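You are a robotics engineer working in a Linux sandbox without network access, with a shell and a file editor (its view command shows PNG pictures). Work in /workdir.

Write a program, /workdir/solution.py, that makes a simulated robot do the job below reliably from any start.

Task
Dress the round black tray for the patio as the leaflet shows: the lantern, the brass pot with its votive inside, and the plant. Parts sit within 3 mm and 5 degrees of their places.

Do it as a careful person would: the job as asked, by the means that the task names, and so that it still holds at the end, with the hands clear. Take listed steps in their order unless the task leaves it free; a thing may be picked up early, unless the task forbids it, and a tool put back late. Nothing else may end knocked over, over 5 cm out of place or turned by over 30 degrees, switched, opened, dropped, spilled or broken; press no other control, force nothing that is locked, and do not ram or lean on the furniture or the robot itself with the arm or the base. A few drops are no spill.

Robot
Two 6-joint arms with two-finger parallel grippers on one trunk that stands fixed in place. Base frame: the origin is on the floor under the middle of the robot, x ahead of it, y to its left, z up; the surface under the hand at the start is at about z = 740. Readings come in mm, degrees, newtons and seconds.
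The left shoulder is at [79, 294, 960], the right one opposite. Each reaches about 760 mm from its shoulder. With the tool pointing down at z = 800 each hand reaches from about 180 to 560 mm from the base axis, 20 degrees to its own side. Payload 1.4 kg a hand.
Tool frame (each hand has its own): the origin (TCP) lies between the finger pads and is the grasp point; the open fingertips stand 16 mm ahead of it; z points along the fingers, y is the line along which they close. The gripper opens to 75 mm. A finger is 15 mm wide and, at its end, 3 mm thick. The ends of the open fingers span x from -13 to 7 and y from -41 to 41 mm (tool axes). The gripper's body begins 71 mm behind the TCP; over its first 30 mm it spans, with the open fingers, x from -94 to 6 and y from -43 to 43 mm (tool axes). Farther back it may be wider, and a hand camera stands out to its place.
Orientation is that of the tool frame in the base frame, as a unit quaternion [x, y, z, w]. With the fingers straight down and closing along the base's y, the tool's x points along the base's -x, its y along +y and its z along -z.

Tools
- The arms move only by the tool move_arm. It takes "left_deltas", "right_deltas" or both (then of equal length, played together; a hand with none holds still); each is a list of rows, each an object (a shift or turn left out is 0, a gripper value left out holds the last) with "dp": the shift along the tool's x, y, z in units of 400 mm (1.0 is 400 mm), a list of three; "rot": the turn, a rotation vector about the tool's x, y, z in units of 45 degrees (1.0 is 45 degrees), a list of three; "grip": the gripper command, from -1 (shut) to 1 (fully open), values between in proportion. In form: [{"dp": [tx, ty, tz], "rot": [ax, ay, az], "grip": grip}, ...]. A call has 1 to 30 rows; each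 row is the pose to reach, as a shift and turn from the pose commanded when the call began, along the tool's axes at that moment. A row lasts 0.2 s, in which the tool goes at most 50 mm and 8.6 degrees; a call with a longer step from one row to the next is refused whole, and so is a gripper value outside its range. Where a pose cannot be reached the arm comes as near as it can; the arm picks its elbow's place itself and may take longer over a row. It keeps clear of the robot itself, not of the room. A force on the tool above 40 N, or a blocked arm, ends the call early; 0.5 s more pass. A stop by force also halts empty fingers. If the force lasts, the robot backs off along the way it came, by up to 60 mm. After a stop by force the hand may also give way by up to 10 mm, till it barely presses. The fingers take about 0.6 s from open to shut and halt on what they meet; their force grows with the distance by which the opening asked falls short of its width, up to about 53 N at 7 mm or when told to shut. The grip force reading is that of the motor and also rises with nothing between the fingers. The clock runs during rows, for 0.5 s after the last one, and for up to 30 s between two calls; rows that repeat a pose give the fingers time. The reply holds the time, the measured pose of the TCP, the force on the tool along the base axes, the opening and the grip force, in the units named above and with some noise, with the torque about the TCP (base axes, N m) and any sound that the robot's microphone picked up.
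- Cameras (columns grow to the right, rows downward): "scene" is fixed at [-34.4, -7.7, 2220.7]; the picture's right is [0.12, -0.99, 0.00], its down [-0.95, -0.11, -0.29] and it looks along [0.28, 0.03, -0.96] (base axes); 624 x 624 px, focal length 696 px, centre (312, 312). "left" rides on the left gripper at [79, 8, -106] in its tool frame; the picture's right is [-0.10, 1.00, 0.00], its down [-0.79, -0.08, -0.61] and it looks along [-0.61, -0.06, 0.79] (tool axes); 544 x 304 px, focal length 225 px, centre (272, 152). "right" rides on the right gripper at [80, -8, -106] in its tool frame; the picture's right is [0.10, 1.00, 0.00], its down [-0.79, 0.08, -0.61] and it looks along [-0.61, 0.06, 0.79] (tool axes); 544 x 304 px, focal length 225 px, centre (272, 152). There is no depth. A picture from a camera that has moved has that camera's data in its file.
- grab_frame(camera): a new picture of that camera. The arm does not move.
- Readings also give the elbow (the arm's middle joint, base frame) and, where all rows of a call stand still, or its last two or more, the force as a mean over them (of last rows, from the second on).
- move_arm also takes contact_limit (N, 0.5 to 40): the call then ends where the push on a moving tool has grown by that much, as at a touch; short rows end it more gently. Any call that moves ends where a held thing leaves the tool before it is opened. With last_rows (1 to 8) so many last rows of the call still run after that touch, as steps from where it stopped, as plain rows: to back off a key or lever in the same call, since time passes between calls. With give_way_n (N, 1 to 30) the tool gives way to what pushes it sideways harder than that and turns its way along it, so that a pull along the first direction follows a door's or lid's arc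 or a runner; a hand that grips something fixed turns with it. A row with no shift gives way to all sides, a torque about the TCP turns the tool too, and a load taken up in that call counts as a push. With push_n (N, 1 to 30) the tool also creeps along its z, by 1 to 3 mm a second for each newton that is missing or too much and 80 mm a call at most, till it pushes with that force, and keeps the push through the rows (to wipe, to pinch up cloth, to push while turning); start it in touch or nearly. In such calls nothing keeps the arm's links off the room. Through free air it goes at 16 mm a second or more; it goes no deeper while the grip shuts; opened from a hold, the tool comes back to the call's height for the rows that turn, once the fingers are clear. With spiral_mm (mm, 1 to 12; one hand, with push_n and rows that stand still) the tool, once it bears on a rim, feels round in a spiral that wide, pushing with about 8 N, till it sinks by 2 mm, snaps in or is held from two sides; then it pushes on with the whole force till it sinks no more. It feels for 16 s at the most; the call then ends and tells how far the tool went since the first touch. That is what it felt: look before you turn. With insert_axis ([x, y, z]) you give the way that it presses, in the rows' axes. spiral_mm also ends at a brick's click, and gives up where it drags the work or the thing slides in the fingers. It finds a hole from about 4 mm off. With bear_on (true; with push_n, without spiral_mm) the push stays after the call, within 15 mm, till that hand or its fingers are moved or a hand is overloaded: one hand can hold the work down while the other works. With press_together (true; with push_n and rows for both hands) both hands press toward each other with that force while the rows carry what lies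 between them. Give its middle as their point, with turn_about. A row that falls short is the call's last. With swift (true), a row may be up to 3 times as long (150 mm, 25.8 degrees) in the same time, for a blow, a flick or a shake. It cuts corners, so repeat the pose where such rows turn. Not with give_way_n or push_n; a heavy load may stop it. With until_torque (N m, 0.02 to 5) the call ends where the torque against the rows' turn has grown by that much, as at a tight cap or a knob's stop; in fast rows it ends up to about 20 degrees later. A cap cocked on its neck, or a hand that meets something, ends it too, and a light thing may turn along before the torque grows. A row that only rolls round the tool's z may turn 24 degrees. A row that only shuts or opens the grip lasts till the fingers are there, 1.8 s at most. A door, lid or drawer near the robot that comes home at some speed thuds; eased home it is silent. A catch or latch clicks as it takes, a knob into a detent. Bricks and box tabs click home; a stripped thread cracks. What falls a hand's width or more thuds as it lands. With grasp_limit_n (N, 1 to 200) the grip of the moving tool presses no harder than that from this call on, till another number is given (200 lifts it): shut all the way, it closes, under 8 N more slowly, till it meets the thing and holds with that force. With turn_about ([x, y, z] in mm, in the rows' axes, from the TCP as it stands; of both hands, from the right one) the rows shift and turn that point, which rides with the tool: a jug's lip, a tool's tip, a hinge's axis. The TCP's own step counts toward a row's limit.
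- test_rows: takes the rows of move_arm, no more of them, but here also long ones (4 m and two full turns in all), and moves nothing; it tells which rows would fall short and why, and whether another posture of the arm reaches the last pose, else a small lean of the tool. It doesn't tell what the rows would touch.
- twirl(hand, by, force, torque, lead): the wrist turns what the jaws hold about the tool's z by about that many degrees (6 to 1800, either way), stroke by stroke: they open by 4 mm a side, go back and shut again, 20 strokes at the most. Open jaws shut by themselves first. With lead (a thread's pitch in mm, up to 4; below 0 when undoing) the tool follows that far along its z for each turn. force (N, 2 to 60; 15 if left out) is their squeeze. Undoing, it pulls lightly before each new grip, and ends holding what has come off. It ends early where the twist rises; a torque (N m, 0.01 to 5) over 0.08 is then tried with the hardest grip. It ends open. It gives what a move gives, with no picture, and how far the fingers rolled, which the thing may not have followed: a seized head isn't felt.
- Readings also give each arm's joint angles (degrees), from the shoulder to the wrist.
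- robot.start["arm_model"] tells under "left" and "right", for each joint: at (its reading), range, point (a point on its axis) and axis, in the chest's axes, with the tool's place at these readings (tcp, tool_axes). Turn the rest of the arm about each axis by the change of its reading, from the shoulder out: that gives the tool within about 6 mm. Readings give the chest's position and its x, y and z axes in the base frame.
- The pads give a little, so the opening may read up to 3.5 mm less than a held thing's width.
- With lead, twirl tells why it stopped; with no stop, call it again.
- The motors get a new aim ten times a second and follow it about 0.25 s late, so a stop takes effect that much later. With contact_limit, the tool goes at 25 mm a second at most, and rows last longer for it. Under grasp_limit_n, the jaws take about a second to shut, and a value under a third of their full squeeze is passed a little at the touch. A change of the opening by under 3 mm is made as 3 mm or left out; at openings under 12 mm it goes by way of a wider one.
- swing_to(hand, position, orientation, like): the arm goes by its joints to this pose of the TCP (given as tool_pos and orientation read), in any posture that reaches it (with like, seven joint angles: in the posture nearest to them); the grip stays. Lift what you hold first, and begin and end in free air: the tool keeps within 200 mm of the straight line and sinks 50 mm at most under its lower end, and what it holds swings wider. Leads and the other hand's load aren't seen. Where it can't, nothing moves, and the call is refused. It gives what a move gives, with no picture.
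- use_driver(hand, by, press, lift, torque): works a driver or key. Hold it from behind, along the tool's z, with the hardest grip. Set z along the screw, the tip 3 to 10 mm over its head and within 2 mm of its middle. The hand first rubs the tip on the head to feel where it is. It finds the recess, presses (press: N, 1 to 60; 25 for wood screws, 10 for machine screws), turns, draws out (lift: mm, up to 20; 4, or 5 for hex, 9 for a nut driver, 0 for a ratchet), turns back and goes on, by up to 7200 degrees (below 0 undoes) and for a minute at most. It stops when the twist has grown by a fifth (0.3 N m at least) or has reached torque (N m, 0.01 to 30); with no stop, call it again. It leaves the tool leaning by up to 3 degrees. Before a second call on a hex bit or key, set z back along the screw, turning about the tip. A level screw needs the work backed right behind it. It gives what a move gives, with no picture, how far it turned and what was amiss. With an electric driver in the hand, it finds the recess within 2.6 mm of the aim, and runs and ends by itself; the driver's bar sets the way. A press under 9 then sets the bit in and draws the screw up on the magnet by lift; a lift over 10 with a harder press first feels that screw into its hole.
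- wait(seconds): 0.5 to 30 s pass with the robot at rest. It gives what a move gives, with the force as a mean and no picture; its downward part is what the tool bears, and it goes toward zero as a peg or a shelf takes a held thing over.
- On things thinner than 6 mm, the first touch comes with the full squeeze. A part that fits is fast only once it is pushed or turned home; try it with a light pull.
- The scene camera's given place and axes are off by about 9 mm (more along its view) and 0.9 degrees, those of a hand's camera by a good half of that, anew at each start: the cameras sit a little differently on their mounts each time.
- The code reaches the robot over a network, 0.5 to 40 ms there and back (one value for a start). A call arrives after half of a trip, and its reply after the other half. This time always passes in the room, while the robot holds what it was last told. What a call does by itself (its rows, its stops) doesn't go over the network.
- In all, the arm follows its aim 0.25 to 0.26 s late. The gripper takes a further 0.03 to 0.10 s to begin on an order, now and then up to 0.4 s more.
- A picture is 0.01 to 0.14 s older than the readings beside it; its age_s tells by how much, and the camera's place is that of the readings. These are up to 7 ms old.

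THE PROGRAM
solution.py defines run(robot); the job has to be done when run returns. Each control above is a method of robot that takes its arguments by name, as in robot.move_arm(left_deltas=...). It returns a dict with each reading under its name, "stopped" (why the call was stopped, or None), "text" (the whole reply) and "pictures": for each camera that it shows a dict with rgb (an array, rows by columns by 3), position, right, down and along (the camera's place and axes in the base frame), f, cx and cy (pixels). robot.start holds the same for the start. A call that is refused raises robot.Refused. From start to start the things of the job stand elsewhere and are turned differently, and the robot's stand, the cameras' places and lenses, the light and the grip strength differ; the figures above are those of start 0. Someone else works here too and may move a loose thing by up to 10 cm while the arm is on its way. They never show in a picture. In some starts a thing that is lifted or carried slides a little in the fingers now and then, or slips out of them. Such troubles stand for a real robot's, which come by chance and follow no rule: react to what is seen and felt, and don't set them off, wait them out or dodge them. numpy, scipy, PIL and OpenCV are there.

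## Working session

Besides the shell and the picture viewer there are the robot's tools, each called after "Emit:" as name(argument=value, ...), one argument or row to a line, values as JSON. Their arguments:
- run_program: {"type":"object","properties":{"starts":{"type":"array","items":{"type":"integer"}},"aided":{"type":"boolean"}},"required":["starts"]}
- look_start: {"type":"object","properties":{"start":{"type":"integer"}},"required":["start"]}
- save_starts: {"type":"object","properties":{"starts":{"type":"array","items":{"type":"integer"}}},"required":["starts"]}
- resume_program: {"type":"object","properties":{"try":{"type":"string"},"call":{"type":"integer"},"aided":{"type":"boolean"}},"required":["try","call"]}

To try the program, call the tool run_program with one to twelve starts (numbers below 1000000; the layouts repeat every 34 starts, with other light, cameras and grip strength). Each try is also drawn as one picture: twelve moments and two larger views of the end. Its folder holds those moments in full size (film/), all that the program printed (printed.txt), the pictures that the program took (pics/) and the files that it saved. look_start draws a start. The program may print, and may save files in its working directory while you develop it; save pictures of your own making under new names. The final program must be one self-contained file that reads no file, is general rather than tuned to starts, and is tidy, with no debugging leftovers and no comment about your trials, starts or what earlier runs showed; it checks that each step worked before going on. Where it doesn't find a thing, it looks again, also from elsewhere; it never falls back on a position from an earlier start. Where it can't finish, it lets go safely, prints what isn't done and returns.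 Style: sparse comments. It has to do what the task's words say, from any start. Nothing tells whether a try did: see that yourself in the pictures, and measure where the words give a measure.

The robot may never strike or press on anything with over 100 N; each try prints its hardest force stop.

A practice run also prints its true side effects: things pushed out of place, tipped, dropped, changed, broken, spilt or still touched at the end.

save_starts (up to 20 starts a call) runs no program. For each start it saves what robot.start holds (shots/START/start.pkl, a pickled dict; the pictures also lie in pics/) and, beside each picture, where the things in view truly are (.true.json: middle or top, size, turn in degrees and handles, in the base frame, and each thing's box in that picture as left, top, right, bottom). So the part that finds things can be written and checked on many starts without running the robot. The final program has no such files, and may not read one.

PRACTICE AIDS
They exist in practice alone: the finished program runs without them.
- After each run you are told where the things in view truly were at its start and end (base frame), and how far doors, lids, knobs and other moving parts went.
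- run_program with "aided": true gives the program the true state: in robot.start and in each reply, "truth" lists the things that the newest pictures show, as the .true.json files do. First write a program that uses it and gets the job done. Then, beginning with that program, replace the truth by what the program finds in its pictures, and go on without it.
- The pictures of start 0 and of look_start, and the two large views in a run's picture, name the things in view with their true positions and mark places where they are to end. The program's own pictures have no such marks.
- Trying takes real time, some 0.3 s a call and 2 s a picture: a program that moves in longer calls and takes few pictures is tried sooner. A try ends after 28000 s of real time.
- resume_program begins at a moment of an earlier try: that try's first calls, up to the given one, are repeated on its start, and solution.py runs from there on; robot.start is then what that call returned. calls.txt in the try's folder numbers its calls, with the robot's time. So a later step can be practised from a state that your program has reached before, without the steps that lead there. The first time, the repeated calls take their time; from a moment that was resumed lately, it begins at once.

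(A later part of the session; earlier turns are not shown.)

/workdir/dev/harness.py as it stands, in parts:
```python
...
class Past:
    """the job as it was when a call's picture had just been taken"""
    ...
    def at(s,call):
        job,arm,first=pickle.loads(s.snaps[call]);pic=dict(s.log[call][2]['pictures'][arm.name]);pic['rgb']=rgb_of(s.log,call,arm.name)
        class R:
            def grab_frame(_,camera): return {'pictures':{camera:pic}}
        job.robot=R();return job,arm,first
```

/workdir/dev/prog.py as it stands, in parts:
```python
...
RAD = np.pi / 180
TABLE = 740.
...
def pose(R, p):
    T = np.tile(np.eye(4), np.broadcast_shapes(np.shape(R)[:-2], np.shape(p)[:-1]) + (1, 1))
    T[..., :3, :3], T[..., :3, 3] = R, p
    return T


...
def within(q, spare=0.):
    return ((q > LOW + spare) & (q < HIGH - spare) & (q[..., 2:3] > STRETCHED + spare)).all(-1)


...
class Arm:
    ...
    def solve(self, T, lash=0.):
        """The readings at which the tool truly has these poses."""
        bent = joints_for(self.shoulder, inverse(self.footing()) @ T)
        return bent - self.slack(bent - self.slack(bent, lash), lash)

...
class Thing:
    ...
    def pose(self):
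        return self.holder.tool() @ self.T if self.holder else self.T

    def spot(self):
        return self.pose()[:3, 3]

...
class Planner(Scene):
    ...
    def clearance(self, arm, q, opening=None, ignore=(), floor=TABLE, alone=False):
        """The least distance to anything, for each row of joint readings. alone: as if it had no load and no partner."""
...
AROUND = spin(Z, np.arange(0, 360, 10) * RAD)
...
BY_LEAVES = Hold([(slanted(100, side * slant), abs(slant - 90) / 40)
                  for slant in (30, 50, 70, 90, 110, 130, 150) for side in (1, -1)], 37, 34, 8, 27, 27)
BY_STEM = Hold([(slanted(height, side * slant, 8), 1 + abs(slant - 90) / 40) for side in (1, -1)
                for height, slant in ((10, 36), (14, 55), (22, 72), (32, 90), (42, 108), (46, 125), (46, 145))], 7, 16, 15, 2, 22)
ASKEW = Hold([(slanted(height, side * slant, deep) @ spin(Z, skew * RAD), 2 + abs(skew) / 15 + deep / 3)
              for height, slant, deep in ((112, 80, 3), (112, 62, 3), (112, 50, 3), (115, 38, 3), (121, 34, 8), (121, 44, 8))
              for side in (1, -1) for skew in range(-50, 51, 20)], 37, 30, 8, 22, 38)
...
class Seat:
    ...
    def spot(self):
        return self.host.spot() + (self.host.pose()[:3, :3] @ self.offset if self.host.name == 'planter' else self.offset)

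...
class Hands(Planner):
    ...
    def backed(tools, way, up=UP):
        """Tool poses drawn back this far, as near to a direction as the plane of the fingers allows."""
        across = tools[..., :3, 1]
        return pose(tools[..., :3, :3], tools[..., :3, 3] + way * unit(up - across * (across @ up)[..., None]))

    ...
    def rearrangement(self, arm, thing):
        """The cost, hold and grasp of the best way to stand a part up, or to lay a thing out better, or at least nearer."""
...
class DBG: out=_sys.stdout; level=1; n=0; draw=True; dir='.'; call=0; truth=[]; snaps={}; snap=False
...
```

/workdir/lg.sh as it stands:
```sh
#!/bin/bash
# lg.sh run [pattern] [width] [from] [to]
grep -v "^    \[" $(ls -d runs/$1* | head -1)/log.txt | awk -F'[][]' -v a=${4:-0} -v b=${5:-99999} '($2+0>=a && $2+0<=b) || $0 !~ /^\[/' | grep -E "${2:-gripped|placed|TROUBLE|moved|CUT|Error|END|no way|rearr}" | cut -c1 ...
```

Emit:
run_program(
  starts=[102,104,107,109,111,112,113,114,117,125],
  aided=true,
)

```text
start 102: the program ran to its end; ended at 1163 s after 600 calls; force stops 0; side effects: none; picture: runs/025_start102/film.png
truly, at the start (base frame, mm): round tray middle [345.0, 45.0, 750.0], turned -90.0 degrees; lantern base middle [237.0, 296.0, 754.0], turned -89.0 degrees; battery candle middle [556.0, 369.0, 785.0], turned -37.0 degrees; lattice sleeve middle [396.0, 442.0, 815.0], turned -142.0 degrees; lantern lid middle [202.0, 462.0, 761.0], turned -90.0 degrees; brass pot middle [224.0, -193.0, 771.0], turned 2.0 degrees; scented votive middle [368.0, 277.0, 762.0], turned 28.0 degrees; pot lid middle [239.0, -432.0, 762.0], turned -163.0 degrees; round planter middle [368.0, -211.0, 789.0], turned -21.0 degrees; boxwood sprig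 middle [594.0, -375.0, 763.0], turned 6.0 degrees; boxwood sprig middle [574.0, -221.0, 762.0], turned 127.0 degrees; boxwood sprig middle [528.0, -315.0, 763.0], turned -135.0 degrees; time plate middle [320.0, 695.0, 758.0], turned -90.0 degrees; day plate middle [385.0, 670.0, 758.0], turned -90.0 degrees; sprig block middle [410.0, -360.0, 760.0], turned -90.0 degrees; sign post middle [450.0, 665.0, 749.0], turned 90.0 degrees
truly, at the end (base frame, mm): round tray middle [345.0, 45.0, 750.0], turned -90.0 degrees; lantern base middle [414.0, 93.0, 759.0], turned -79.0 degrees; lattice sleeve middle [413.0, 94.0, 827.0], turned 163.0 degrees; lantern lid middle [412.0, 95.0, 916.0], turned 170.0 degrees; brass pot middle [268.0, 80.0, 776.0], turned 49.0 degrees; pot lid middle [268.0, 81.0, 822.0], turned -43.0 degrees; round planter middle [353.0, -40.0, 794.0], turned 0.0 degrees; boxwood sprig middle [376.0, -67.0, 858.0], turned 145.0 degrees; boxwood sprig middle [326.0, -66.0, 858.0], turned 136.0 degrees; boxwood sprig middle [377.0, -14.0, 858.0], turned 145.0 degrees; boxwood sprig middle [328.0, -16.0, 858.0], turned 126.0 degrees; face panel middle [280.0, -620.0, 756.0], turned -90.0 degrees; panel rest middle [280.0, -620.0, 746.0], turned -90.0 degrees; time plate middle [320.0, 695.0, 758.0], turned -90.0 degrees; day plate middle [385.0, 670.0, 758.0], turned -90.0 degrees; sprig block middle [410.0, -360.0, 760.0], turned -90.0 degrees
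The tray is dressed.

start 104: the program ran to its end; ended at 1115 s after 585 calls; force stops 0; side effects: none; picture: runs/025_start104/film.png
truly, at the start (base frame, mm): round tray middle [338.0, -26.0, 750.0], turned 0.0 degrees; lantern base middle [239.0, 254.0, 754.0], turned -97.0 degrees; battery candle middle [402.0, 330.0, 785.0], turned -40.0 degrees; lattice sleeve middle [569.0, 349.0, 815.0], turned -143.0 degrees; lantern lid middle [283.0, 460.0, 761.0], turned -152.0 degrees; brass pot middle [244.0, -311.0, 771.0], turned 26.0 degrees; scented votive middle [376.0, 192.0, 762.0], turned 18.0 degrees; pot lid middle [209.0, -465.0, 762.0], turned -172.0 degrees; round planter middle [405.0, -260.0, 789.0], turned -90.0 degrees; boxwood sprig middle [568.0, -281.0, 762.0], turned 34.0 degrees; boxwood sprig middle [532.0, -402.0, 762.0], turned -136.0 degrees; boxwood sprig middle [334.0, -510.0, 763.0], turned 1.0 degrees; boxwood sprig middle [529.0, -506.0, 762.0], turned -91.0 degrees; face panel middle [280.0, -670.0, 756.0], turned -90.0 degrees; panel rest middle [280.0, -670.0, 746.0], turned -90.0 degrees; sprig block middle [410.0, -410.0, 760.0], turned -90.0 degrees
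truly, at the end (base frame, mm): round tray middle [338.0, -26.0, 750.0], turned 0.0 degrees; lantern base middle [408.0, 23.0, 759.0], turned -87.0 degrees; lattice sleeve middle [407.0, 22.0, 827.0], turned 176.0 degrees; lantern lid middle [406.0, 23.0, 916.0], turned 128.0 degrees; brass pot middle [261.0, 9.0, 776.0], turned 61.0 degrees; pot lid middle [260.0, 10.0, 822.0], turned -41.0 degrees; round planter middle [345.0, -111.0, 794.0], turned -90.0 degrees; boxwood sprig middle [370.0, -135.0, 858.0], turned 166.0 degrees; boxwood sprig middle [322.0, -135.0, 858.0], turned 145.0 degrees; boxwood sprig middle [371.0, -86.0, 858.0], turned 152.0 degrees; boxwood sprig middle [319.0, -85.0, 858.0], turned 93.0 degrees; face panel middle [280.0, -670.0, 756.0], turned -90.0 degrees; panel rest middle [280.0, -670.0, 746.0], turned -90.0 degrees; time plate middle [320.0, 645.0, 758.0], turned -90.0 degrees; day plate middle [385.0, 620.0, 758.0], turned -90.0 degrees; sprig block middle [410.0, -410.0, 760.0], turned -90.0 degrees
The tray is dressed.

start 107: the program ran to its end; ended at 1252 s after 672 calls; force stops 0; side effects: none; picture: runs/025_start107/film.png
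truly, at the start (base frame, mm): round tray middle [433.0, 91.0, 750.0], turned -90.0 degrees; lantern base middle [356.0, 339.0, 754.0], turned -94.0 degrees; battery candle middle [496.0, 315.0, 785.0], turned -86.0 degrees; lattice sleeve middle [576.0, 528.0, 815.0], turned 129.0 degrees; lantern lid middle [351.0, 501.0, 761.0], turned -75.0 degrees; brass pot middle [367.0, -156.0, 771.0], turned 106.0 degrees; scented votive middle [565.0, 300.0, 762.0], turned 104.0 degrees; pot lid middle [349.0, -294.0, 762.0], turned -90.0 degrees; round planter middle [505.0, -160.0, 789.0], turned -90.0 degrees; boxwood sprig middle [743.0, -167.0, 762.0], turned 40.0 degrees; boxwood sprig middle [664.0, -319.0, 762.0], turned -68.0 degrees; boxwood sprig middle [361.0, -408.0, 762.0], turned 43.0 degrees; boxwood sprig middle [612.0, -155.0, 762.0], turned 4.0 degrees; face panel middle [380.0, -570.0, 756.0], turned -90.0 degrees; panel rest middle [380.0, -570.0, 746.0], turned -90.0 degrees; sprig block middle [510.0, -310.0, 760.0], turned -90.0 degrees
truly, at the end (base frame, mm): round tray middle [433.0, 91.0, 750.0], turned -90.0 degrees; lantern base middle [501.0, 141.0, 759.0], turned -124.0 degrees; battery candle middle [501.0, 140.0, 797.0], turned -101.0 degrees; lattice sleeve middle [501.0, 141.0, 827.0], turned 86.0 degrees; lantern lid middle [501.0, 140.0, 916.0], turned -125.0 degrees; brass pot middle [354.0, 126.0, 776.0], turned -162.0 degrees; pot lid middle [355.0, 126.0, 822.0], turned -40.0 degrees; round planter middle [441.0, 5.0, 794.0], turned -90.0 degrees; boxwood sprig middle [414.0, 28.0, 858.0], turned 35.0 degrees; boxwood sprig middle [416.0, -20.0, 858.0], turned 125.0 degrees; boxwood sprig middle [468.0, -21.0, 858.0],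 turned 145.0 degrees; boxwood sprig middle [466.0, 31.0, 858.0], turned 110.0 degrees; face panel middle [380.0, -570.0, 756.0], turned -90.0 degrees; panel rest middle [380.0, -570.0, 746.0], turned -90.0 degrees
The tray is dressed.

start 109: the program ran to its end; ended at 1127 s after 600 calls; force stops 0; side effects: none; picture: runs/025_start109/film.png
truly, at the start (base frame, mm): round tray middle [406.0, 144.0, 750.0], turned -90.0 degrees; lantern base middle [303.0, 437.0, 754.0], turned -77.0 degrees; battery candle middle [463.0, 392.0, 785.0], turned -22.0 degrees; lattice sleeve middle [458.0, 547.0, 815.0], turned -96.0 degrees; lantern lid middle [311.0, 607.0, 761.0], turned 74.0 degrees; brass pot middle [284.0, -117.0, 771.0], turned -107.0 degrees; scented votive middle [661.0, 446.0, 762.0], turned -113.0 degrees; pot lid middle [295.0, -260.0, 762.0], turned -90.0 degrees; round planter middle [446.0, -103.0, 789.0], turned -84.0 degrees; boxwood sprig middle [642.0, -126.0, 762.0], turned -122.0 degrees; boxwood sprig middle [590.0, -331.0, 762.0], turned 170.0 degrees; boxwood sprig middle [318.0, -370.0, 762.0], turned 126.0 degrees; boxwood sprig middle [610.0, -240.0, 762.0], turned -130.0 degrees; face panel middle [330.0, -520.0, 756.0], turned -90.0 degrees; panel rest middle [330.0, -520.0, 746.0], turned -90.0 degrees; sprig block middle [460.0, -260.0, 760.0], turned -90.0 degrees
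truly, at the end (base frame, mm): round tray middle [406.0, 144.0, 750.0], turned -90.0 degrees; lantern base middle [475.0, 193.0, 759.0], turned -127.0 degrees; battery candle middle [475.0, 193.0, 797.0], turned -48.0 degrees; lattice sleeve middle [476.0, 193.0, 827.0], turned -142.0 degrees; lantern lid middle [475.0, 193.0, 916.0], turned 4.0 degrees; brass pot middle [328.0, 179.0, 776.0], turned -16.0 degrees; pot lid middle [328.0, 180.0, 822.0], turned -68.0 degrees; round planter middle [414.0, 58.0, 794.0], turned -90.0 degrees; boxwood sprig middle [391.0, 35.0, 858.0], turned 124.0 degrees; boxwood sprig middle [437.0, 32.0, 858.0], turned -168.0 degrees; boxwood sprig middle [436.0, 80.0, 858.0], turned 139.0 degrees; boxwood sprig middle [389.0, 83.0, 858.0], turned 125.0 degrees; face panel middle [330.0, -520.0, 756.0], turned -90.0 degrees; panel rest middle [330.0, -520.0, 746.0], turned -90.0 degrees; letterbox hatch middle [470.0, -520.0, 753.0], turned -90.0 degrees
The tray is dressed.

start 111: the program ran to its end; ended at 2118 s after 1158 calls; force stops 0; side effects: none; picture: runs/025_start111/film.png
truly, at the start (base frame, mm): round tray middle [418.0, 31.0, 750.0], turned -90.0 degrees; lantern base middle [364.0, 282.0, 754.0], turned -86.0 degrees; battery candle middle [469.0, 245.0, 785.0], turned 8.0 degrees; lattice sleeve middle [668.0, 427.0, 815.0], turned -120.0 degrees; lantern lid middle [399.0, 444.0, 761.0], turned -83.0 degrees; brass pot middle [370.0, -222.0, 771.0], turned -90.0 degrees; scented votive middle [551.0, 299.0, 762.0], turned 11.0 degrees; pot lid middle [306.0, -354.0, 762.0], turned -93.0 degrees; round planter middle [501.0, -223.0, 789.0], turned -94.0 degrees; boxwood sprig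 middle [512.0, -451.0, 762.0], turned 78.0 degrees; boxwood sprig middle [352.0, -455.0, 762.0], turned 113.0 degrees; boxwood sprig middle [733.0, -309.0, 762.0], turned 13.0 degrees; boxwood sprig middle [648.0, -251.0, 762.0], turned -107.0 degrees; face panel middle [380.0, -620.0, 756.0], turned -90.0 degrees; panel rest middle [380.0, -620.0, 746.0], turned -90.0 degrees; sprig block middle [510.0, -360.0, 760.0], turned -90.0 degrees
truly, at the end (base frame, mm): round tray middle [418.0, 31.0, 750.0], turned -90.0 degrees; lantern base middle [487.0, 79.0, 759.0], turned -86.0 degrees; lattice sleeve middle [488.0, 80.0, 827.0], turned -151.0 degrees; lantern lid middle [487.0, 81.0, 916.0], turned -133.0 degrees; brass pot middle [341.0, 67.0, 776.0], turned -36.0 degrees; pot lid middle [340.0, 68.0, 822.0], turned -12.0 degrees; round planter middle [425.0, -54.0, 794.0], turned -90.0 degrees; boxwood sprig middle [400.0, -29.0, 858.0], turned 85.0 degrees; boxwood sprig middle [449.0, -29.0, 858.0], turned 121.0 degrees; boxwood sprig middle [400.0, -79.0, 858.0], turned 85.0 degrees; boxwood sprig middle [449.0, -78.0, 858.0], turned 173.0 degrees; face panel middle [380.0, -620.0, 756.0], turned -90.0 degrees; panel rest middle [380.0, -620.0, 746.0], turned -90.0 degrees; time plate middle [420.0, 695.0, 758.0], turned -90.0 degrees
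The tray is dressed.

start 112: the program ran to its end; ended at 1052 s after 564 calls; force stops 0; side effects: none; picture: runs/025_start112/film.png
truly, at the start (base frame, mm): round tray middle [464.0, -11.0, 750.0], turned -89.0 degrees; lantern base middle [399.0, 237.0, 754.0], turned 2.0 degrees; battery candle middle [572.0, 282.0, 785.0], turned 38.0 degrees; lattice sleeve middle [503.0, 423.0, 815.0], turned 55.0 degrees; lantern lid middle [336.0, 417.0, 761.0], turned -6.0 degrees; brass pot middle [307.0, -270.0, 771.0], turned -93.0 degrees; scented votive middle [579.0, 199.0, 762.0], turned -106.0 degrees; pot lid middle [363.0, -401.0, 762.0], turned -88.0 degrees; round planter middle [478.0, -264.0, 789.0], turned -91.0 degrees; boxwood sprig middle [765.0, -230.0, 762.0], turned 105.0 degrees; boxwood sprig middle [649.0, -483.0, 762.0], turned 104.0 degrees; boxwood sprig middle [637.0, -265.0, 762.0], turned -155.0 degrees; boxwood sprig middle [375.0, -508.0, 762.0], turned -63.0 degrees; time plate middle [420.0, 645.0, 758.0], turned -90.0 degrees; day plate middle [485.0, 620.0, 758.0], turned -90.0 degrees; sign post middle [550.0, 615.0, 749.0], turned 90.0 degrees
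truly, at the end (base frame, mm): round tray middle [464.0, -11.0, 750.0], turned -89.0 degrees; lantern base middle [533.0, 39.0, 759.0], turned -18.0 degrees; battery candle middle [533.0, 38.0, 797.0], turned 11.0 degrees; lattice sleeve middle [533.0, 39.0, 827.0], turned -8.0 degrees; lantern lid middle [533.0, 38.0, 916.0], turned -56.0 degrees; brass pot middle [387.0, 24.0, 776.0], turned -64.0 degrees; pot lid middle [386.0, 25.0, 822.0], turned -27.0 degrees; round planter middle [473.0, -95.0, 794.0], turned -89.0 degrees; boxwood sprig middle [765.0, -230.0, 762.0], turned 105.0 degrees; boxwood sprig middle [447.0, -70.0, 858.0], turned 116.0 degrees; boxwood sprig middle [497.0, -70.0, 858.0], turned 126.0 degrees; boxwood sprig middle [498.0, -118.0, 858.0], turned 141.0 degrees; face panel middle [380.0, -670.0, 756.0], turned -90.0 degrees; panel rest middle [380.0, -670.0, 746.0], turned -90.0 degrees; time plate middle [420.0, 645.0, 758.0], turned -90.0 degrees
Stopped: no sprig is within reach.
Not in place: sprig.

start 113: the program ran to its end; ended at 1168 s after 628 calls; force stops 0; side effects: pt sprig1 is still touched; picture: runs/025_start113/film.png
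truly, at the start (base frame, mm): round tray middle [359.0, -62.0, 750.0], turned -88.0 degrees; lantern base middle [237.0, 196.0, 754.0], turned -93.0 degrees; battery candle middle [434.0, 166.0, 785.0], turned -3.0 degrees; lattice sleeve middle [512.0, 330.0, 815.0], turned 87.0 degrees; lantern lid middle [341.0, 339.0, 761.0], turned -13.0 degrees; brass pot middle [270.0, -310.0, 771.0], turned -177.0 degrees; scented votive middle [514.0, 151.0, 762.0], turned -72.0 degrees; pot lid middle [242.0, -459.0, 762.0], turned -5.0 degrees; round planter middle [405.0, -310.0, 789.0], turned -90.0 degrees; boxwood sprig middle [503.0, -260.0, 762.0], turned 17.0 degrees; boxwood sprig middle [738.0, -259.0, 762.0], turned -55.0 degrees; boxwood sprig middle [575.0, -555.0, 762.0], turned -171.0 degrees; boxwood sprig middle [466.0, -558.0, 762.0], turned 64.0 degrees; sprig block middle [410.0, -460.0, 760.0], turned -90.0 degrees; face panel middle [280.0, -720.0, 756.0], turned -90.0 degrees; panel rest middle [280.0, -720.0, 746.0], turned -90.0 degrees
truly, at the end (base frame, mm): round tray middle [359.0, -62.0, 750.0], turned -88.0 degrees; lantern base middle [429.0, -13.0, 759.0], turned -73.0 degrees; battery candle middle [428.0, -13.0, 797.0], turned -27.0 degrees; lattice sleeve middle [430.0, -14.0, 827.0], turned 39.0 degrees; lantern lid middle [429.0, -13.0, 916.0], turned -62.0 degrees; brass pot middle [282.0, -27.0, 776.0], turned -69.0 degrees; pot lid middle [282.0, -27.0, 822.0], turned 105.0 degrees; round planter middle [365.0, -147.0, 794.0], turned -91.0 degrees; boxwood sprig middle [390.0, -123.0, 858.0], turned 95.0 degrees; boxwood sprig middle [776.0, -274.0, 763.0], turned -67.0 degrees; boxwood sprig middle [388.0, -170.0, 858.0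], turned 175.0 degrees; boxwood sprig middle [343.0, -124.0, 858.0], turned 84.0 degrees; tray leaflet middle [674.0, -38.0, 873.0], turned -87.0 degrees; time plate middle [320.0, 595.0, 758.0], turned -90.0 degrees; sprig block middle [410.0, -460.0, 760.0], turned -90.0 degrees; day plate middle [385.0, 570.0, 758.0], turned -90.0 degrees
ng.shape, T)):
                                       ~~~~~~~~~~~~^^^^^^^^^^^^^^^^
  File "/workdir/dev/prog.py", line 769, in visible
    edges = shape.edges(T)
  File "/workdir/dev/prog.py", line 290, in edges
    return np.vstack(rows)
           ~~~~~~~~~^^^^^^
    return _nx.concatenate(arrs, 0, dtype=dtype, casting=casting)
           ~~~~~~~~~~~~~~~^^^^^^^^^^^^^^^^^^^^^^^^^^^^^^^^^^^^^^^
ValueError: need at least one array to concatenate

start 114: the program ran to its end; ended at 1835 s after 967 calls; force stops 0; side effects: none; picture: runs/025_start114/film.png
truly, at the start (base frame, mm): round tray middle [439.0, 155.0, 750.0], turned -86.0 degrees; lantern base middle [363.0, 412.0, 754.0], turned -98.0 degrees; battery candle middle [638.0, 526.0, 785.0], turned 162.0 degrees; lattice sleeve middle [517.0, 521.0, 815.0], turned 81.0 degrees; lantern lid middle [326.0, 563.0, 761.0], turned -76.0 degrees; brass pot middle [325.0, -109.0, 771.0], turned 111.0 degrees; scented votive middle [553.0, 369.0, 762.0], turned -59.0 degrees; pot lid middle [311.0, -250.0, 762.0], turned 85.0 degrees; round planter middle [491.0, -116.0, 789.0], turned -101.0 degrees; boxwood sprig middle [699.0, -191.0, 762.0], turned -112.0 degrees; boxwood sprig middle [377.0, -375.0, 762.0], turned 69.0 degrees; boxwood sprig middle [423.0, -280.0, 762.0], turned 169.0 degrees; boxwood sprig middle [712.0, -95.0, 762.0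], turned -81.0 degrees; face panel middle [380.0, -520.0, 756.0], turned -90.0 degrees; panel rest middle [380.0, -520.0, 746.0], turned -90.0 degrees; sprig block middle [510.0, -260.0, 760.0], turned -90.0 degrees
truly, at the end (base frame, mm): round tray middle [439.0, 155.0, 750.0], turned -86.0 degrees; lantern base middle [508.0, 203.0, 759.0], turned -128.0 degrees; battery candle middle [509.0, 203.0, 797.0], turned 131.0 degrees; lattice sleeve middle [508.0, 204.0, 827.0], turned 41.0 degrees; lantern lid middle [508.0, 203.0, 916.0], turned -136.0 degrees; brass pot middle [362.0, 191.0, 776.0], turned 151.0 degrees; pot lid middle [360.0, 191.0, 822.0], turned 148.0 degrees; round planter middle [446.0, 69.0, 794.0], turned -90.0 degrees; boxwood sprig middle [423.0, 91.0, 858.0], turned 133.0 degrees; boxwood sprig middle [470.0, 47.0, 858.0], turned -107.0 degrees; boxwood sprig middle [472.0, 94.0, 858.0], turned 154.0 degrees; boxwood sprig middle [422.0, 44.0, 858.0], turned 161.0 degrees; face panel middle [380.0, -520.0, 756.0], turned -90.0 degrees; panel rest middle [380.0, -520.0, 746.0], turned -90.0 degrees
The tray is dressed.

start 117: the program ran to its end; ended at 1163 s after 620 calls; force stops 0; side effects: none; picture: runs/025_start117/film.png
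truly, at the start (base frame, mm): round tray middle [367.0, 38.0, 750.0], turned -93.0 degrees; lantern base middle [241.0, 297.0, 754.0], turned -92.0 degrees; battery candle middle [364.0, 468.0, 785.0], turned -162.0 degrees; lattice sleeve middle [467.0, 365.0, 815.0], turned -177.0 degrees; lantern lid middle [253.0, 464.0, 761.0], turned 8.0 degrees; brass pot middle [261.0, -212.0, 771.0], turned -105.0 degrees; scented votive middle [358.0, 275.0, 762.0], turned -89.0 degrees; pot lid middle [233.0, -349.0, 762.0], turned -2.0 degrees; round planter middle [405.0, -210.0, 789.0], turned -90.0 degrees; boxwood sprig middle [253.0, -466.0, 762.0], turned -132.0 degrees; boxwood sprig middle [639.0, -348.0, 762.0], turned 27.0 degrees; boxwood sprig middle [514.0, -265.0, 762.0], turned -36.0 degrees; boxwood sprig middle [414.0, -444.0, 762.0], turned -74.0 degrees; sprig block middle [410.0, -360.0, 760.0], turned -90.0 degrees; tray leaflet middle [692.0, 58.0, 873.0], turned -92.0 degrees
truly, at the end (base frame, mm): round tray middle [367.0, 38.0, 750.0], turned -93.0 degrees; lantern base middle [437.0, 87.0, 759.0], turned -152.0 degrees; battery candle middle [436.0, 88.0, 797.0], turned 133.0 degrees; lattice sleeve middle [437.0, 88.0, 827.0], turned 141.0 degrees; lantern lid middle [436.0, 87.0, 916.0], turned -72.0 degrees; brass pot middle [290.0, 73.0, 776.0], turned -62.0 degrees; pot lid middle [289.0, 73.0, 822.0], turned 117.0 degrees; round planter middle [374.0, -47.0, 794.0], turned -90.0 degrees; boxwood sprig middle [397.0, -73.0, 858.0], turned 145.0 degrees; boxwood sprig middle [348.0, -21.0, 858.0], turned 54.0 degrees; boxwood sprig middle [399.0, -22.0, 858.0], turned 106.0 degrees; boxwood sprig middle [350.0, -74.0, 858.0],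 turned 144.0 degrees; face panel middle [280.0, -620.0, 756.0], turned -90.0 degrees; panel rest middle [280.0, -620.0, 746.0], turned -90.0 degrees; time plate middle [320.0, 695.0, 758.0], turned -90.0 degrees; day plate middle [385.0, 670.0, 758.0], turned -90.0 degrees
The tray is dressed.

start 125: the program ran to its end; ended at 1201 s after 663 calls; force stops 0; side effects: none; picture: runs/025_start125/film.png
truly, at the start (base frame, mm): round tray middle [463.0, 62.0, 750.0], turned -90.0 degrees; lantern base middle [364.0, 303.0, 754.0], turned -86.0 degrees; battery candle middle [544.0, 335.0, 785.0], turned -178.0 degrees; lattice sleeve middle [525.0, 452.0, 815.0], turned 117.0 degrees; lantern lid middle [373.0, 442.0, 761.0], turned -84.0 degrees; brass pot middle [341.0, -204.0, 771.0], turned -105.0 degrees; scented votive middle [474.0, 274.0, 762.0], turned 45.0 degrees; pot lid middle [325.0, -348.0, 762.0], turned -95.0 degrees; round planter middle [496.0, -186.0, 789.0], turned -93.0 degrees; boxwood sprig middle [466.0, -466.0, 762.0], turned 83.0 degrees; boxwood sprig middle [782.0, -288.0, 763.0], turned 43.0 degrees; boxwood sprig middle [354.0, -462.0, 762.0], turned -46.0 degrees; boxwood sprig middle [591.0, -344.0, 762.0], turned 169.0 degrees; face panel middle [380.0, -620.0, 756.0], turned -90.0 degrees; panel rest middle [380.0, -620.0, 746.0], turned -90.0 degrees; time plate middle [420.0, 695.0, 758.0], turned -90.0 degrees
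truly, at the end (base frame, mm): round tray middle [463.0, 62.0, 750.0], turned -90.0 degrees; lantern base middle [532.0, 111.0, 759.0], turned -104.0 degrees; lattice sleeve middle [532.0, 111.0, 827.0], turned 79.0 degrees; lantern lid middle [532.0, 111.0, 916.0], turned -124.0 degrees; brass pot middle [385.0, 98.0, 776.0], turned -72.0 degrees; pot lid middle [385.0, 97.0, 822.0], turned -34.0 degrees; round planter middle [470.0, -23.0, 794.0], turned -90.0 degrees; boxwood sprig middle [493.0, -48.0, 858.0], turned -155.0 degrees; boxwood sprig middle [443.0, -48.0, 858.0], turned -93.0 degrees; boxwood sprig middle [495.0, 0.0, 858.0], turned 105.0 degrees; boxwood sprig middle [444.0, 4.0, 858.0], turned 85.0 degrees; face panel middle [380.0, -620.0, 756.0], turned -90.0 degrees; panel rest middle [380.0, -620.0, 746.0], turned -90.0 degrees; time plate middle [420.0, 695.0, 758.0], turned -90.0 degrees
The tray is dressed.
```

```bash
cd /workdir; python acc.py 025 2>&1 | tail -28; for s in 102 104 107 109 111 112 113 114 117 125; do echo "== $s"; ./lg.sh 025_start$s "TROUBLE|CUT|UNSTACK|rearr|stand up|review|END|Error" 150 | head -40; done
```

```text
025_start102   0.7( 0.6)    0.9( 0.8)    1.0( 0.8)    0.9( 0.5)    1.0( 1.0)    1.6( 0.6)    0.1( 0.6)    2.9( 1.6)  
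025_start104   0.5( 0.9)    0.9( 0.9)    0.4( 1.0)    0.9( 1.3)    1.4( 0.4)    1.0( 1.2)    1.0( 0.6)    1.6( 0.7)  
025_start107   1.4( 1.2)    2.2( 0.6)    2.1( 0.6)    2.2( 1.3)    1.6( 0.3)    2.1( 0.6)    1.3( 0.8)    1.6( 0.4)  
025_start109   1.4( 1.0)    1.3( 0.8)    0.7( 0.7)    0.1( 1.2)    0.7( 0.3)    0.4( 1.0)    1.0( 0.9)    0.7( 0.5)  
025_start111   0.5( 1.0)    0.1( 0.6)    1.0( 1.5)    1.1( 1.0)    1.0( 1.4)    0.4( 1.0)    1.4( 0.8)    1.4( 0.2)  
025_start112   1.7( 0.6)    0.9( 0.3)    1.4( 0.2)    0.9( 0.6)    0.7( 0.8)    1.4( 0.3)    1.0( 0.5)    0.7( 0.8)  
025_start113   1.4( 1.0)    0.9( 1.0)    0.4( 0.8)    1.4( 1.1)    0.7( 0.7)    1.6( 1.3)    0.9( 2.3)    0.4( 0.7)  
025_start114   1.4( 1.0)    0.1( 0.7)    1.0( 0.4)    0.1( 0.5)    0.8( 1.3)    0.7( 0.5)    2.0( 0.9)    1.0( 0.2)  
025_start117   0.5( 1.0)    0.9( 1.2)    0.4( 0.4)    1.4( 0.7)    1.4( 0.7)    1.3( 0.4)    1.3( 1.2)    0.7( 0.1)  
025_start125   0.5( 0.4)    1.0( 0.9)    0.7( 0.4)    1.3( 1.5)    0.4( 0.4)    0.7( 0.8)    1.3( 2.1)    0.7( 0.3)  
['planter', 'pot', 'lantern base', 'votive', 'candle', 'sleeve', 'pot lid', 'lantern lid']
est-true mean
 [[-0.22  0.26  0.56  0.16  0.53  0.78  0.61  0.83]
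 [-0.13  0.19 -0.49  0.07 -0.43 -0.51 -0.12 -0.41]]
sd
 [[0.59 0.49 0.33 0.45 0.52 0.59 0.57 0.3 ]
 [0.29 0.54 0.47 0.6  0.51 0.53 0.77 0.52]]
true-plan mean
 [[-0.01 -0.36 -0.43  0.04 -0.53 -0.33 -0.86 -0.93]
 [-0.52 -0.62  0.15 -0.62  0.15  0.35 -0.22  0.35]]
sd
 [[0.8  0.66 0.6  0.63 0.54 0.9  0.54 0.78]
 [0.6  0.46 0.7  0.78 0.7  0.7  0.64 0.54]]
== 102
[106] TROUBLE the pot is not in its place
[404] rearrange 0.78 37 False
[468] rearrange 1.51 7 False
[534] rearrange 1.62 7 False
[599] review [('planter', 0.6, 0), ('pot', 0.9, 0), ('lantern base', 0.8, 0), ('votive', 0.5, 0), ('candle', 1.0, 0), ('sleeve', 0.6, 0), ('pot lid', 
[600] END cpu 134.67 calls 600
== 104
[341] rearrange 0.78 37 False
[349] TROUBLE the sprig is not where it was
[370] rearrange 2.35 37 False
[443] rearrange 0.89 37 False
[512] rearrange 1.56 37 False
[584] review [('planter', 0.8, 0), ('pot', 0.9, 0), ('lantern base', 1.0, 0), ('votive', 1.3, 0), ('candle', 0.4, 0), ('sleeve', 1.2, 0), ('pot lid', 
[585] END cpu 131.76 calls 585
== 107
[131] TROUBLE the pot is not in its place
[159] TROUBLE the pot is not in its place
[328] TROUBLE the pot lid cannot be brought to its place
[463] rearrange 1.21 7 False
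[526] rearrange 3.18 7 False
[592] rearrange 4.26 37 False
[670] review [('planter', 1.2, 0), ('pot', 0.6, 0), ('lantern base', 0.6, 0), ('votive', 1.3, 0), ('candle', 0.3, 0), ('sleeve', 0.6, 0), ('pot lid', 
[672] END cpu 146.55 calls 672
== 109
[84] TROUBLE the pot is not where it was
[184] TROUBLE the votive cannot be brought to its place
[455] rearrange 1.07 37 False
[527] rearrange 2.17 37 False
[598] review [('planter', 1.0, 0), ('pot', 0.8, 0), ('lantern base', 0.7, 0), ('votive', 1.2, 0), ('candle', 0.3, 0), ('sleeve', 1.1, 0), ('pot lid', 
[600] END cpu 132.18 calls 600
== 111
[173] CUT left stopped in row 8 (left hand): the held thing left the tool; the commanded pose is now the measured one []
[173] TROUBLE the left arm was stopped
[189] stand up votive left 11.63 110.0
[210] stand up votive left 1.77 48.0
[223] CUT left stopped in row 22 (left hand): the held thing left the tool; the commanded pose is now the measured one []
[223] TROUBLE the left arm was stopped
[263] UNSTACK pot
[477] TROUBLE the sleeve does not go into its place
[477] TROUBLE in recovery no free way for the left arm
[477] TROUBLE in recovery no free way for the left arm
[492] CUT left stopped in row 17 (left hand): the held thing left the tool; the commanded pose is now the measured one []
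[492] TROUBLE the left arm was stopped
[512] CUT left stopped in row 28 (left hand): the held thing left the tool; the commanded pose is now the measured one []
[512] TROUBLE the left arm was stopped
[598] UNSTACK lantern base
[610] CUT left stopped in row 6 (left hand): the held thing left the tool; the commanded pose is now the measured one []
[610] TROUBLE the left arm was stopped
[826] TROUBLE the pot lid is not in its place
[954] rearrange 2.01 37 False
[1021] rearrange 2.59 7 False
[1087] rearrange 2.7 7 False
[1157] review [('planter', 1.0, 0), ('pot', 0.6, 0), ('votive', 1.0, 0), ('lantern base', 1.5, 0), ('candle', 1.4, 0), ('sleeve', 1.0, 0), ('pot lid',
[1158] END cpu 240.47 calls 1158
== 112
[81] TROUBLE the pot is not where it was
[468] rearrange 1.93 7 False
[535] TROUBLE no sprig is within reach
[539] TROUBLE no sprig is within reach
[543] TROUBLE no sprig is within reach
[547] TROUBLE no sprig is within reach
[551] TROUBLE no sprig is within reach
[555] TROUBLE no sprig is within reach
[559] TROUBLE no sprig is within reach
[563] TROUBLE no sprig is within reach
[564] END cpu 133.52 calls 564
== 113
[79] TROUBLE the pot is not where it was
[402] rearrange 1.54 37 False
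[471] rearrange 2.66 7 False
[542] rearrange 19.84 37 True
[555] TROUBLE there is no free place for the sprig
[555] TROUBLE in recovery there is no free place for the sprig
[555] TROUBLE in recovery there is no free place for the sprig
[577] rearrange 23.96 37 True
[590] TROUBLE there is no free place for the sprig
[590] TROUBLE in recovery there is no free place for the sprig
[590] TROUBLE in recovery there is no free place for the sprig
[617] rearrange 22.21 37 True
ValueError: need at least one array to concatenate
[628] END cpu 140.36 calls 628
== 114
[329] TROUBLE the pot lid does not go into its place
[379] UNSTACK pot
[460] CUT left stopped in row 27 (left hand): the held thing left the tool; the commanded pose is now the measured one []
[460] TROUBLE the left arm was stopped
[476] stand up votive left 10.16 75.0
[496] stand up votive left 1.62 48.0
[649] rearrange 1.66 7 False
[727] rearrange 1.8 7 False
[823] rearrange 3.3 37 False
[889] rearrange 16.82 37 True
[965] review [('planter', 1.1, 0), ('lantern base', 0.4, 0), ('candle', 1.3, 0), ('sleeve', 0.5, 0), ('pot', 0.7, 0), ('votive', 0.5, 0), ('pot lid', 
[967] END cpu 196.64 calls 967
== 117
[346] rearrange 0.7 37 False
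[415] rearrange 1.58 37 False
[482] rearrange 1.75 7 False
[549] rearrange 4.23 37 False
[619] review [('planter', 1.1, 0), ('pot', 1.1, 0), ('lantern base', 0.4, 0), ('votive', 0.7, 0), ('candle', 0.7, 0), ('sleeve', 0.4, 0), ('pot lid', 
[620] END cpu 134.64 calls 620
== 125
[352] rearrange 2.17 7 False
[418] rearrange 3.55 7 False
[486] rearrange 4.28 7 False
[584] rearrange 22.57 37 True
[661] review [('planter', 0.4, 0), ('pot', 0.9, 0), ('lantern base', 0.4, 0), ('votive', 1.5, 0), ('candle', 0.4, 0), ('sleeve', 0.8, 0), ('pot lid', 
[663] END cpu 140.97 calls 663
```

```bash
cd /workdir && ./lg.sh 025_start112 "." 200 528 540 | cut -c1-200; ./lg.sh 025_start113 "true|TROUB|rearr|gripped|lifted|at grasp|sprig \[" 170 536 630; python - <<'E'
import cv2,numpy as np
a=cv2.imread('runs/025_start112/v535.jpg');b=cv2.imread('runs/025_start113/v555.jpg')
import glob
print(a is None,b is None)
cv2.imwrite('tmp/m.png',np.vstack([a,b]))
E
```

```text
[529] look 227 left plar:119/93 tray:80/86 leat:14/100 land:101/83 potd:101/99 lane:24/100 slee:41/49 blok:29/100
[529]      | planter true [473 -95 794] t0 y-89 err [15.  -5.6 -0.6] t0.1 | sprig true [447 -70 858] t1 y116 err [16.4 -6.2 -0. ] t0.0
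[530] leafy [0.82 0.   0.43 0.49]
[530] over sprig [0.02 0.01 0.  ] 0.0
[530] placed sprig
[530] choose sprig None inf pitch None
[533] look 228 right sprg:38/95
[533]      | sprig true [ 765 -230  762] t90 y105 err [13.5 -9.5 -0.2] t89.9
[535] look 229 right sprg:38/100
[535]      | sprig true [ 765 -230  762] t90 y105 err [13.5 -9.5 -0.1] t89.9
[535] choose sprig None inf pitch None
[535] TROUBLE no sprig is within reach
[535] choose sprig None inf pitch None
[537] look 230 right sprg:38/84
[537]      | sprig true [ 765 -230  762] t90 y105 err [13.5 -9.5 -0.1] t89.9
[539] look 231 right sprg:38/97
[539]      | sprig true [ 765 -230  762] t90 y105 err [13.4 -9.5 -0.1] t89.9
[539] choose sprig None inf pitch None
[539] TROUBLE no sprig is within reach
[539] choose sprig None inf pitch None
[537] over sprig [ 0.02  0.03 -0.  ] 0.0
[540]      | sprig true [ 738 -259  762] t90 y-55 err [8.7 5.  0.1] t90.3
[542]      | sprig true [ 738 -259  762] t90 y-55 err [8.9 4.8 0.5] t90.0
[542] rearrange 19.84 37 True
[544]      | sprig true [ 738 -259  762] t90 y-55 err [8.9 4.8 0.5] t90.0
[546]      | sprig true [ 738 -259  762] t90 y-55 err [8.9 4.8 0.5] t90.0
[548]      | sprig true [ 738 -259  762] t90 y-55 err [8.9 4.8 0.5] t90.0
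[548] at grasp [-0.48  0.72 -0.22  0.13  0.06 -0.35]
[552] gripped sprig 37.2
[553]      | sprig true [ 738 -259  762] t90 y-52 err [12.4  0.7 -0.3] t89.1
[555]      | sprig true [ 742 -259  799] t91 y-50 err [12.4  0.4 -0.7] t89.9
[555] lifted sprig 37.0 [ -0.35 -13.22   1.12   4.9    0.13   3.64]
[555] TROUBLE there is no free place for the sprig
[555] TROUBLE in recovery there is no free place for the sprig
[555] TROUBLE in recovery there is no free place for the sprig
[573] sprig [ 755.87 -252.68  763.  ] [-0.76 -0.65  0.  ] 0.95
[575]      | sprig true [ 748 -258  762] t90 y-51 err [8.  6.2 1.2] t89.9
[577]      | sprig true [ 748 -258  762] t90 y-51 err [8.  6.2 1.2] t89.9
[577] rearrange 23.96 37 True
[579]      | sprig true [ 748 -258  762] t90 y-51 err [8.  6.2 1.2] t89.9
[581]      | sprig true [ 748 -258  762] t90 y-51 err [8.  6.2 1.2] t89.9
[583]      | sprig true [ 748 -258  762] t90 y-51 err [8.  6.2 1.2] t89.9
[583] at grasp [ 1.03  0.82  0.94 -0.06 -0.18  0.07]
[587] gripped sprig 32.3
[588]      | sprig true [ 762 -270  762] t90 y-62 err [14.2  3.  -8. ] t81.2
[590]      | sprig true [ 767 -271  801] t91 y-59 err [14.4  3.7 -8.7] t82.3
[590] lifted sprig 32.3 [-12.1  -50.34  24.1   22.01   0.26  13.76]
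[590] TROUBLE there is no free place for the sprig
[590] TROUBLE in recovery there is no free place for the sprig
[590] TROUBLE in recovery there is no free place for the sprig
[612] sprig [ 780.61 -266.08  763.  ] [-0.87 -0.48  0.  ] 1.04
[615]      | sprig true [ 772 -271  762] t90 y-64 err [9.4 8.7 0.5] t89.8
[617]      | sprig true [ 772 -271  762] t90 y-64 err [8.5 8.1 1.5] t89.5
[617] rearrange 22.21 37 True
[619]      | sprig true [ 772 -271  762] t90 y-64 err [8.5 8.1 1.5] t89.5
[621]      | sprig true [ 772 -271  762] t90 y-64 err [8.5 8.1 1.5] t89.5
[623]      | sprig true [ 772 -271  762] t90 y-64 err [8.5 8.1 1.5] t89.5
[623] at grasp [ 0.16  0.25  0.25 -0.01 -0.13  0.1 ]
[627] gripped sprig 39.8
False False
```

View /workdir/tmp/m.png

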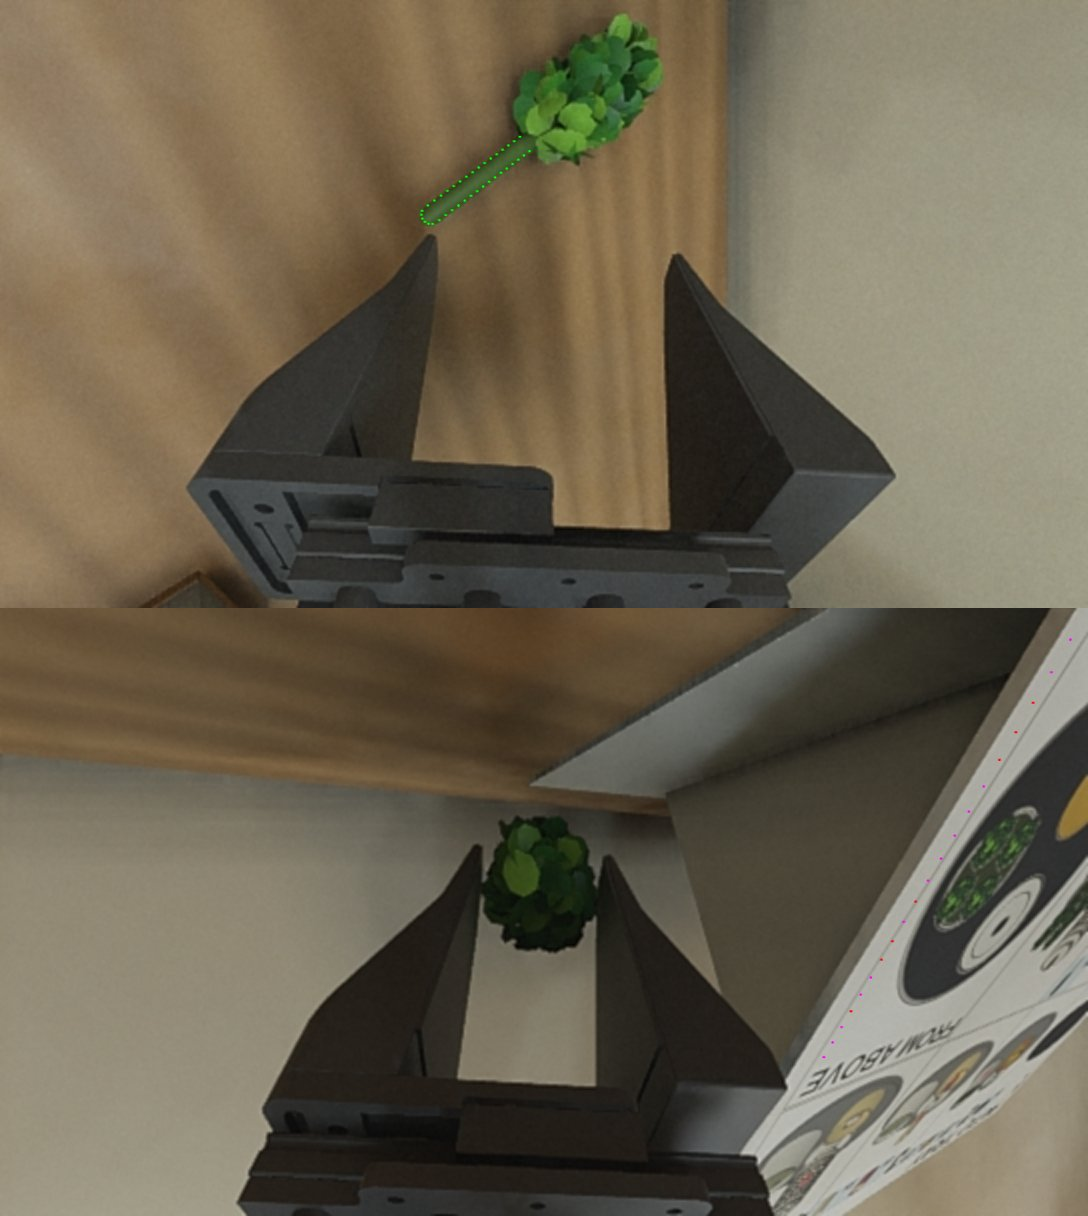

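```bash
cd /workdir && cat > t74.py <<'E'
import sys;sys.path.insert(0,'/workdir/dev')
from prog import *
import harness as H
DBG.level=0;DBG.draw=False
job,arm,first=H.Past('025_start112').at(535);s=first[0]
print('leaflet',job.leaflet.T[:3,3],np.degrees(np.arctan2(job.leaflet.T[1,0],job.leaflet.T[0,0])),'tray',job.tray.spot(),'sprig',s.spot(),s.T[:3,2])
for name,hold in (('leaves',BY_LEAVES),('stem',BY_STEM),('askew',ASKEW)):
    for k,(g,d) in enumerate(hold.grasps):
        tools=s.pose()@AROUND@g;rise=hold.depth+25
        q=arm.solve(job.backed(tools,np.array([0,rise/2,rise])[:,None,None]))
        ok=within(q,2*RAD).all(0)&(tools[:,Z,Z]<.1)
        if ok.any():
            room=job.clearance(arm,q[:,ok],hold.opening,[s],TABLE,True).min(0)
            T=job.leaflet.T;job.leaflet.T=None;room2=job.clearance(arm,q[:,ok],hold.opening,[s],TABLE,True).min(0);job.leaflet.T=T
            print(name,k,g[:3,3].round(),'n',ok.sum(),'room',room.max().round(1),'w/o leaflet',room2.max().round(1))
print(job.rearrangement(arm,s)[0])
E
python t74.py; cat tab.py | head -30
```

```text
leaflet [678.74  67.32 741.65] -5.843522950838811 tray [480.15 -16.4  739.83] sprig [ 711.68 -256.7   761.74] [0.97 0.25 0.  ]
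leaves 13 [ 4.  0. 95.] n 1 room -35.7 w/o leaflet -35.7
stem 6 [-4.  0. 39.] n 11 room -4.3 w/o leaflet -4.3
stem 12 [ 7.  0. 42.] n 2 room -42.4 w/o leaflet -42.4
stem 13 [ 5.  0. 40.] n 5 room -25.2 w/o leaflet -24.1
inf
import json,pickle,numpy as np
for i in range(40):
    s=pickle.load(open(f'shots/{i}/start.pkl','rb'))
    T={}
    for c in ['scene','left','right']:
        for t in json.load(open(f'shots/{i}/pics/000_{c}.true.json'))['things']:
            T[(t['name'],tuple(t['centre']))]=t
    p=s['pictures']['scene']
    o=f"{i} cam{np.round(p['position']).astype(int).tolist()} f{p['f']:.0f} "
    sh={'round tray':'T','lantern base':'B','battery candle':'C','lattice sleeve':'S','lantern lid':'LL','brass pot':'P','scented votive':'V','pot lid':'PL','round planter':'R','sprig block':'K','tray leaflet':'F','boxwood sprig':'s'}
    for (n,c),t in T.items():
        o+=f"{sh.get(n,n)}({c[0]:.0f},{c[1]:.0f}"+(f",{t['foot_top_z'][0]:.0f}" if n=='round tray' else '')+(f",{c[2]:.0f},t{t['tilt']}" if n=='boxwood sprig' and (t['tilt']!=90) else '')+(f",{t['yaw']:.0f}°" if n in('round tray','tray leaflet','boxwood sprig') else '')+") "
    print(o)
```

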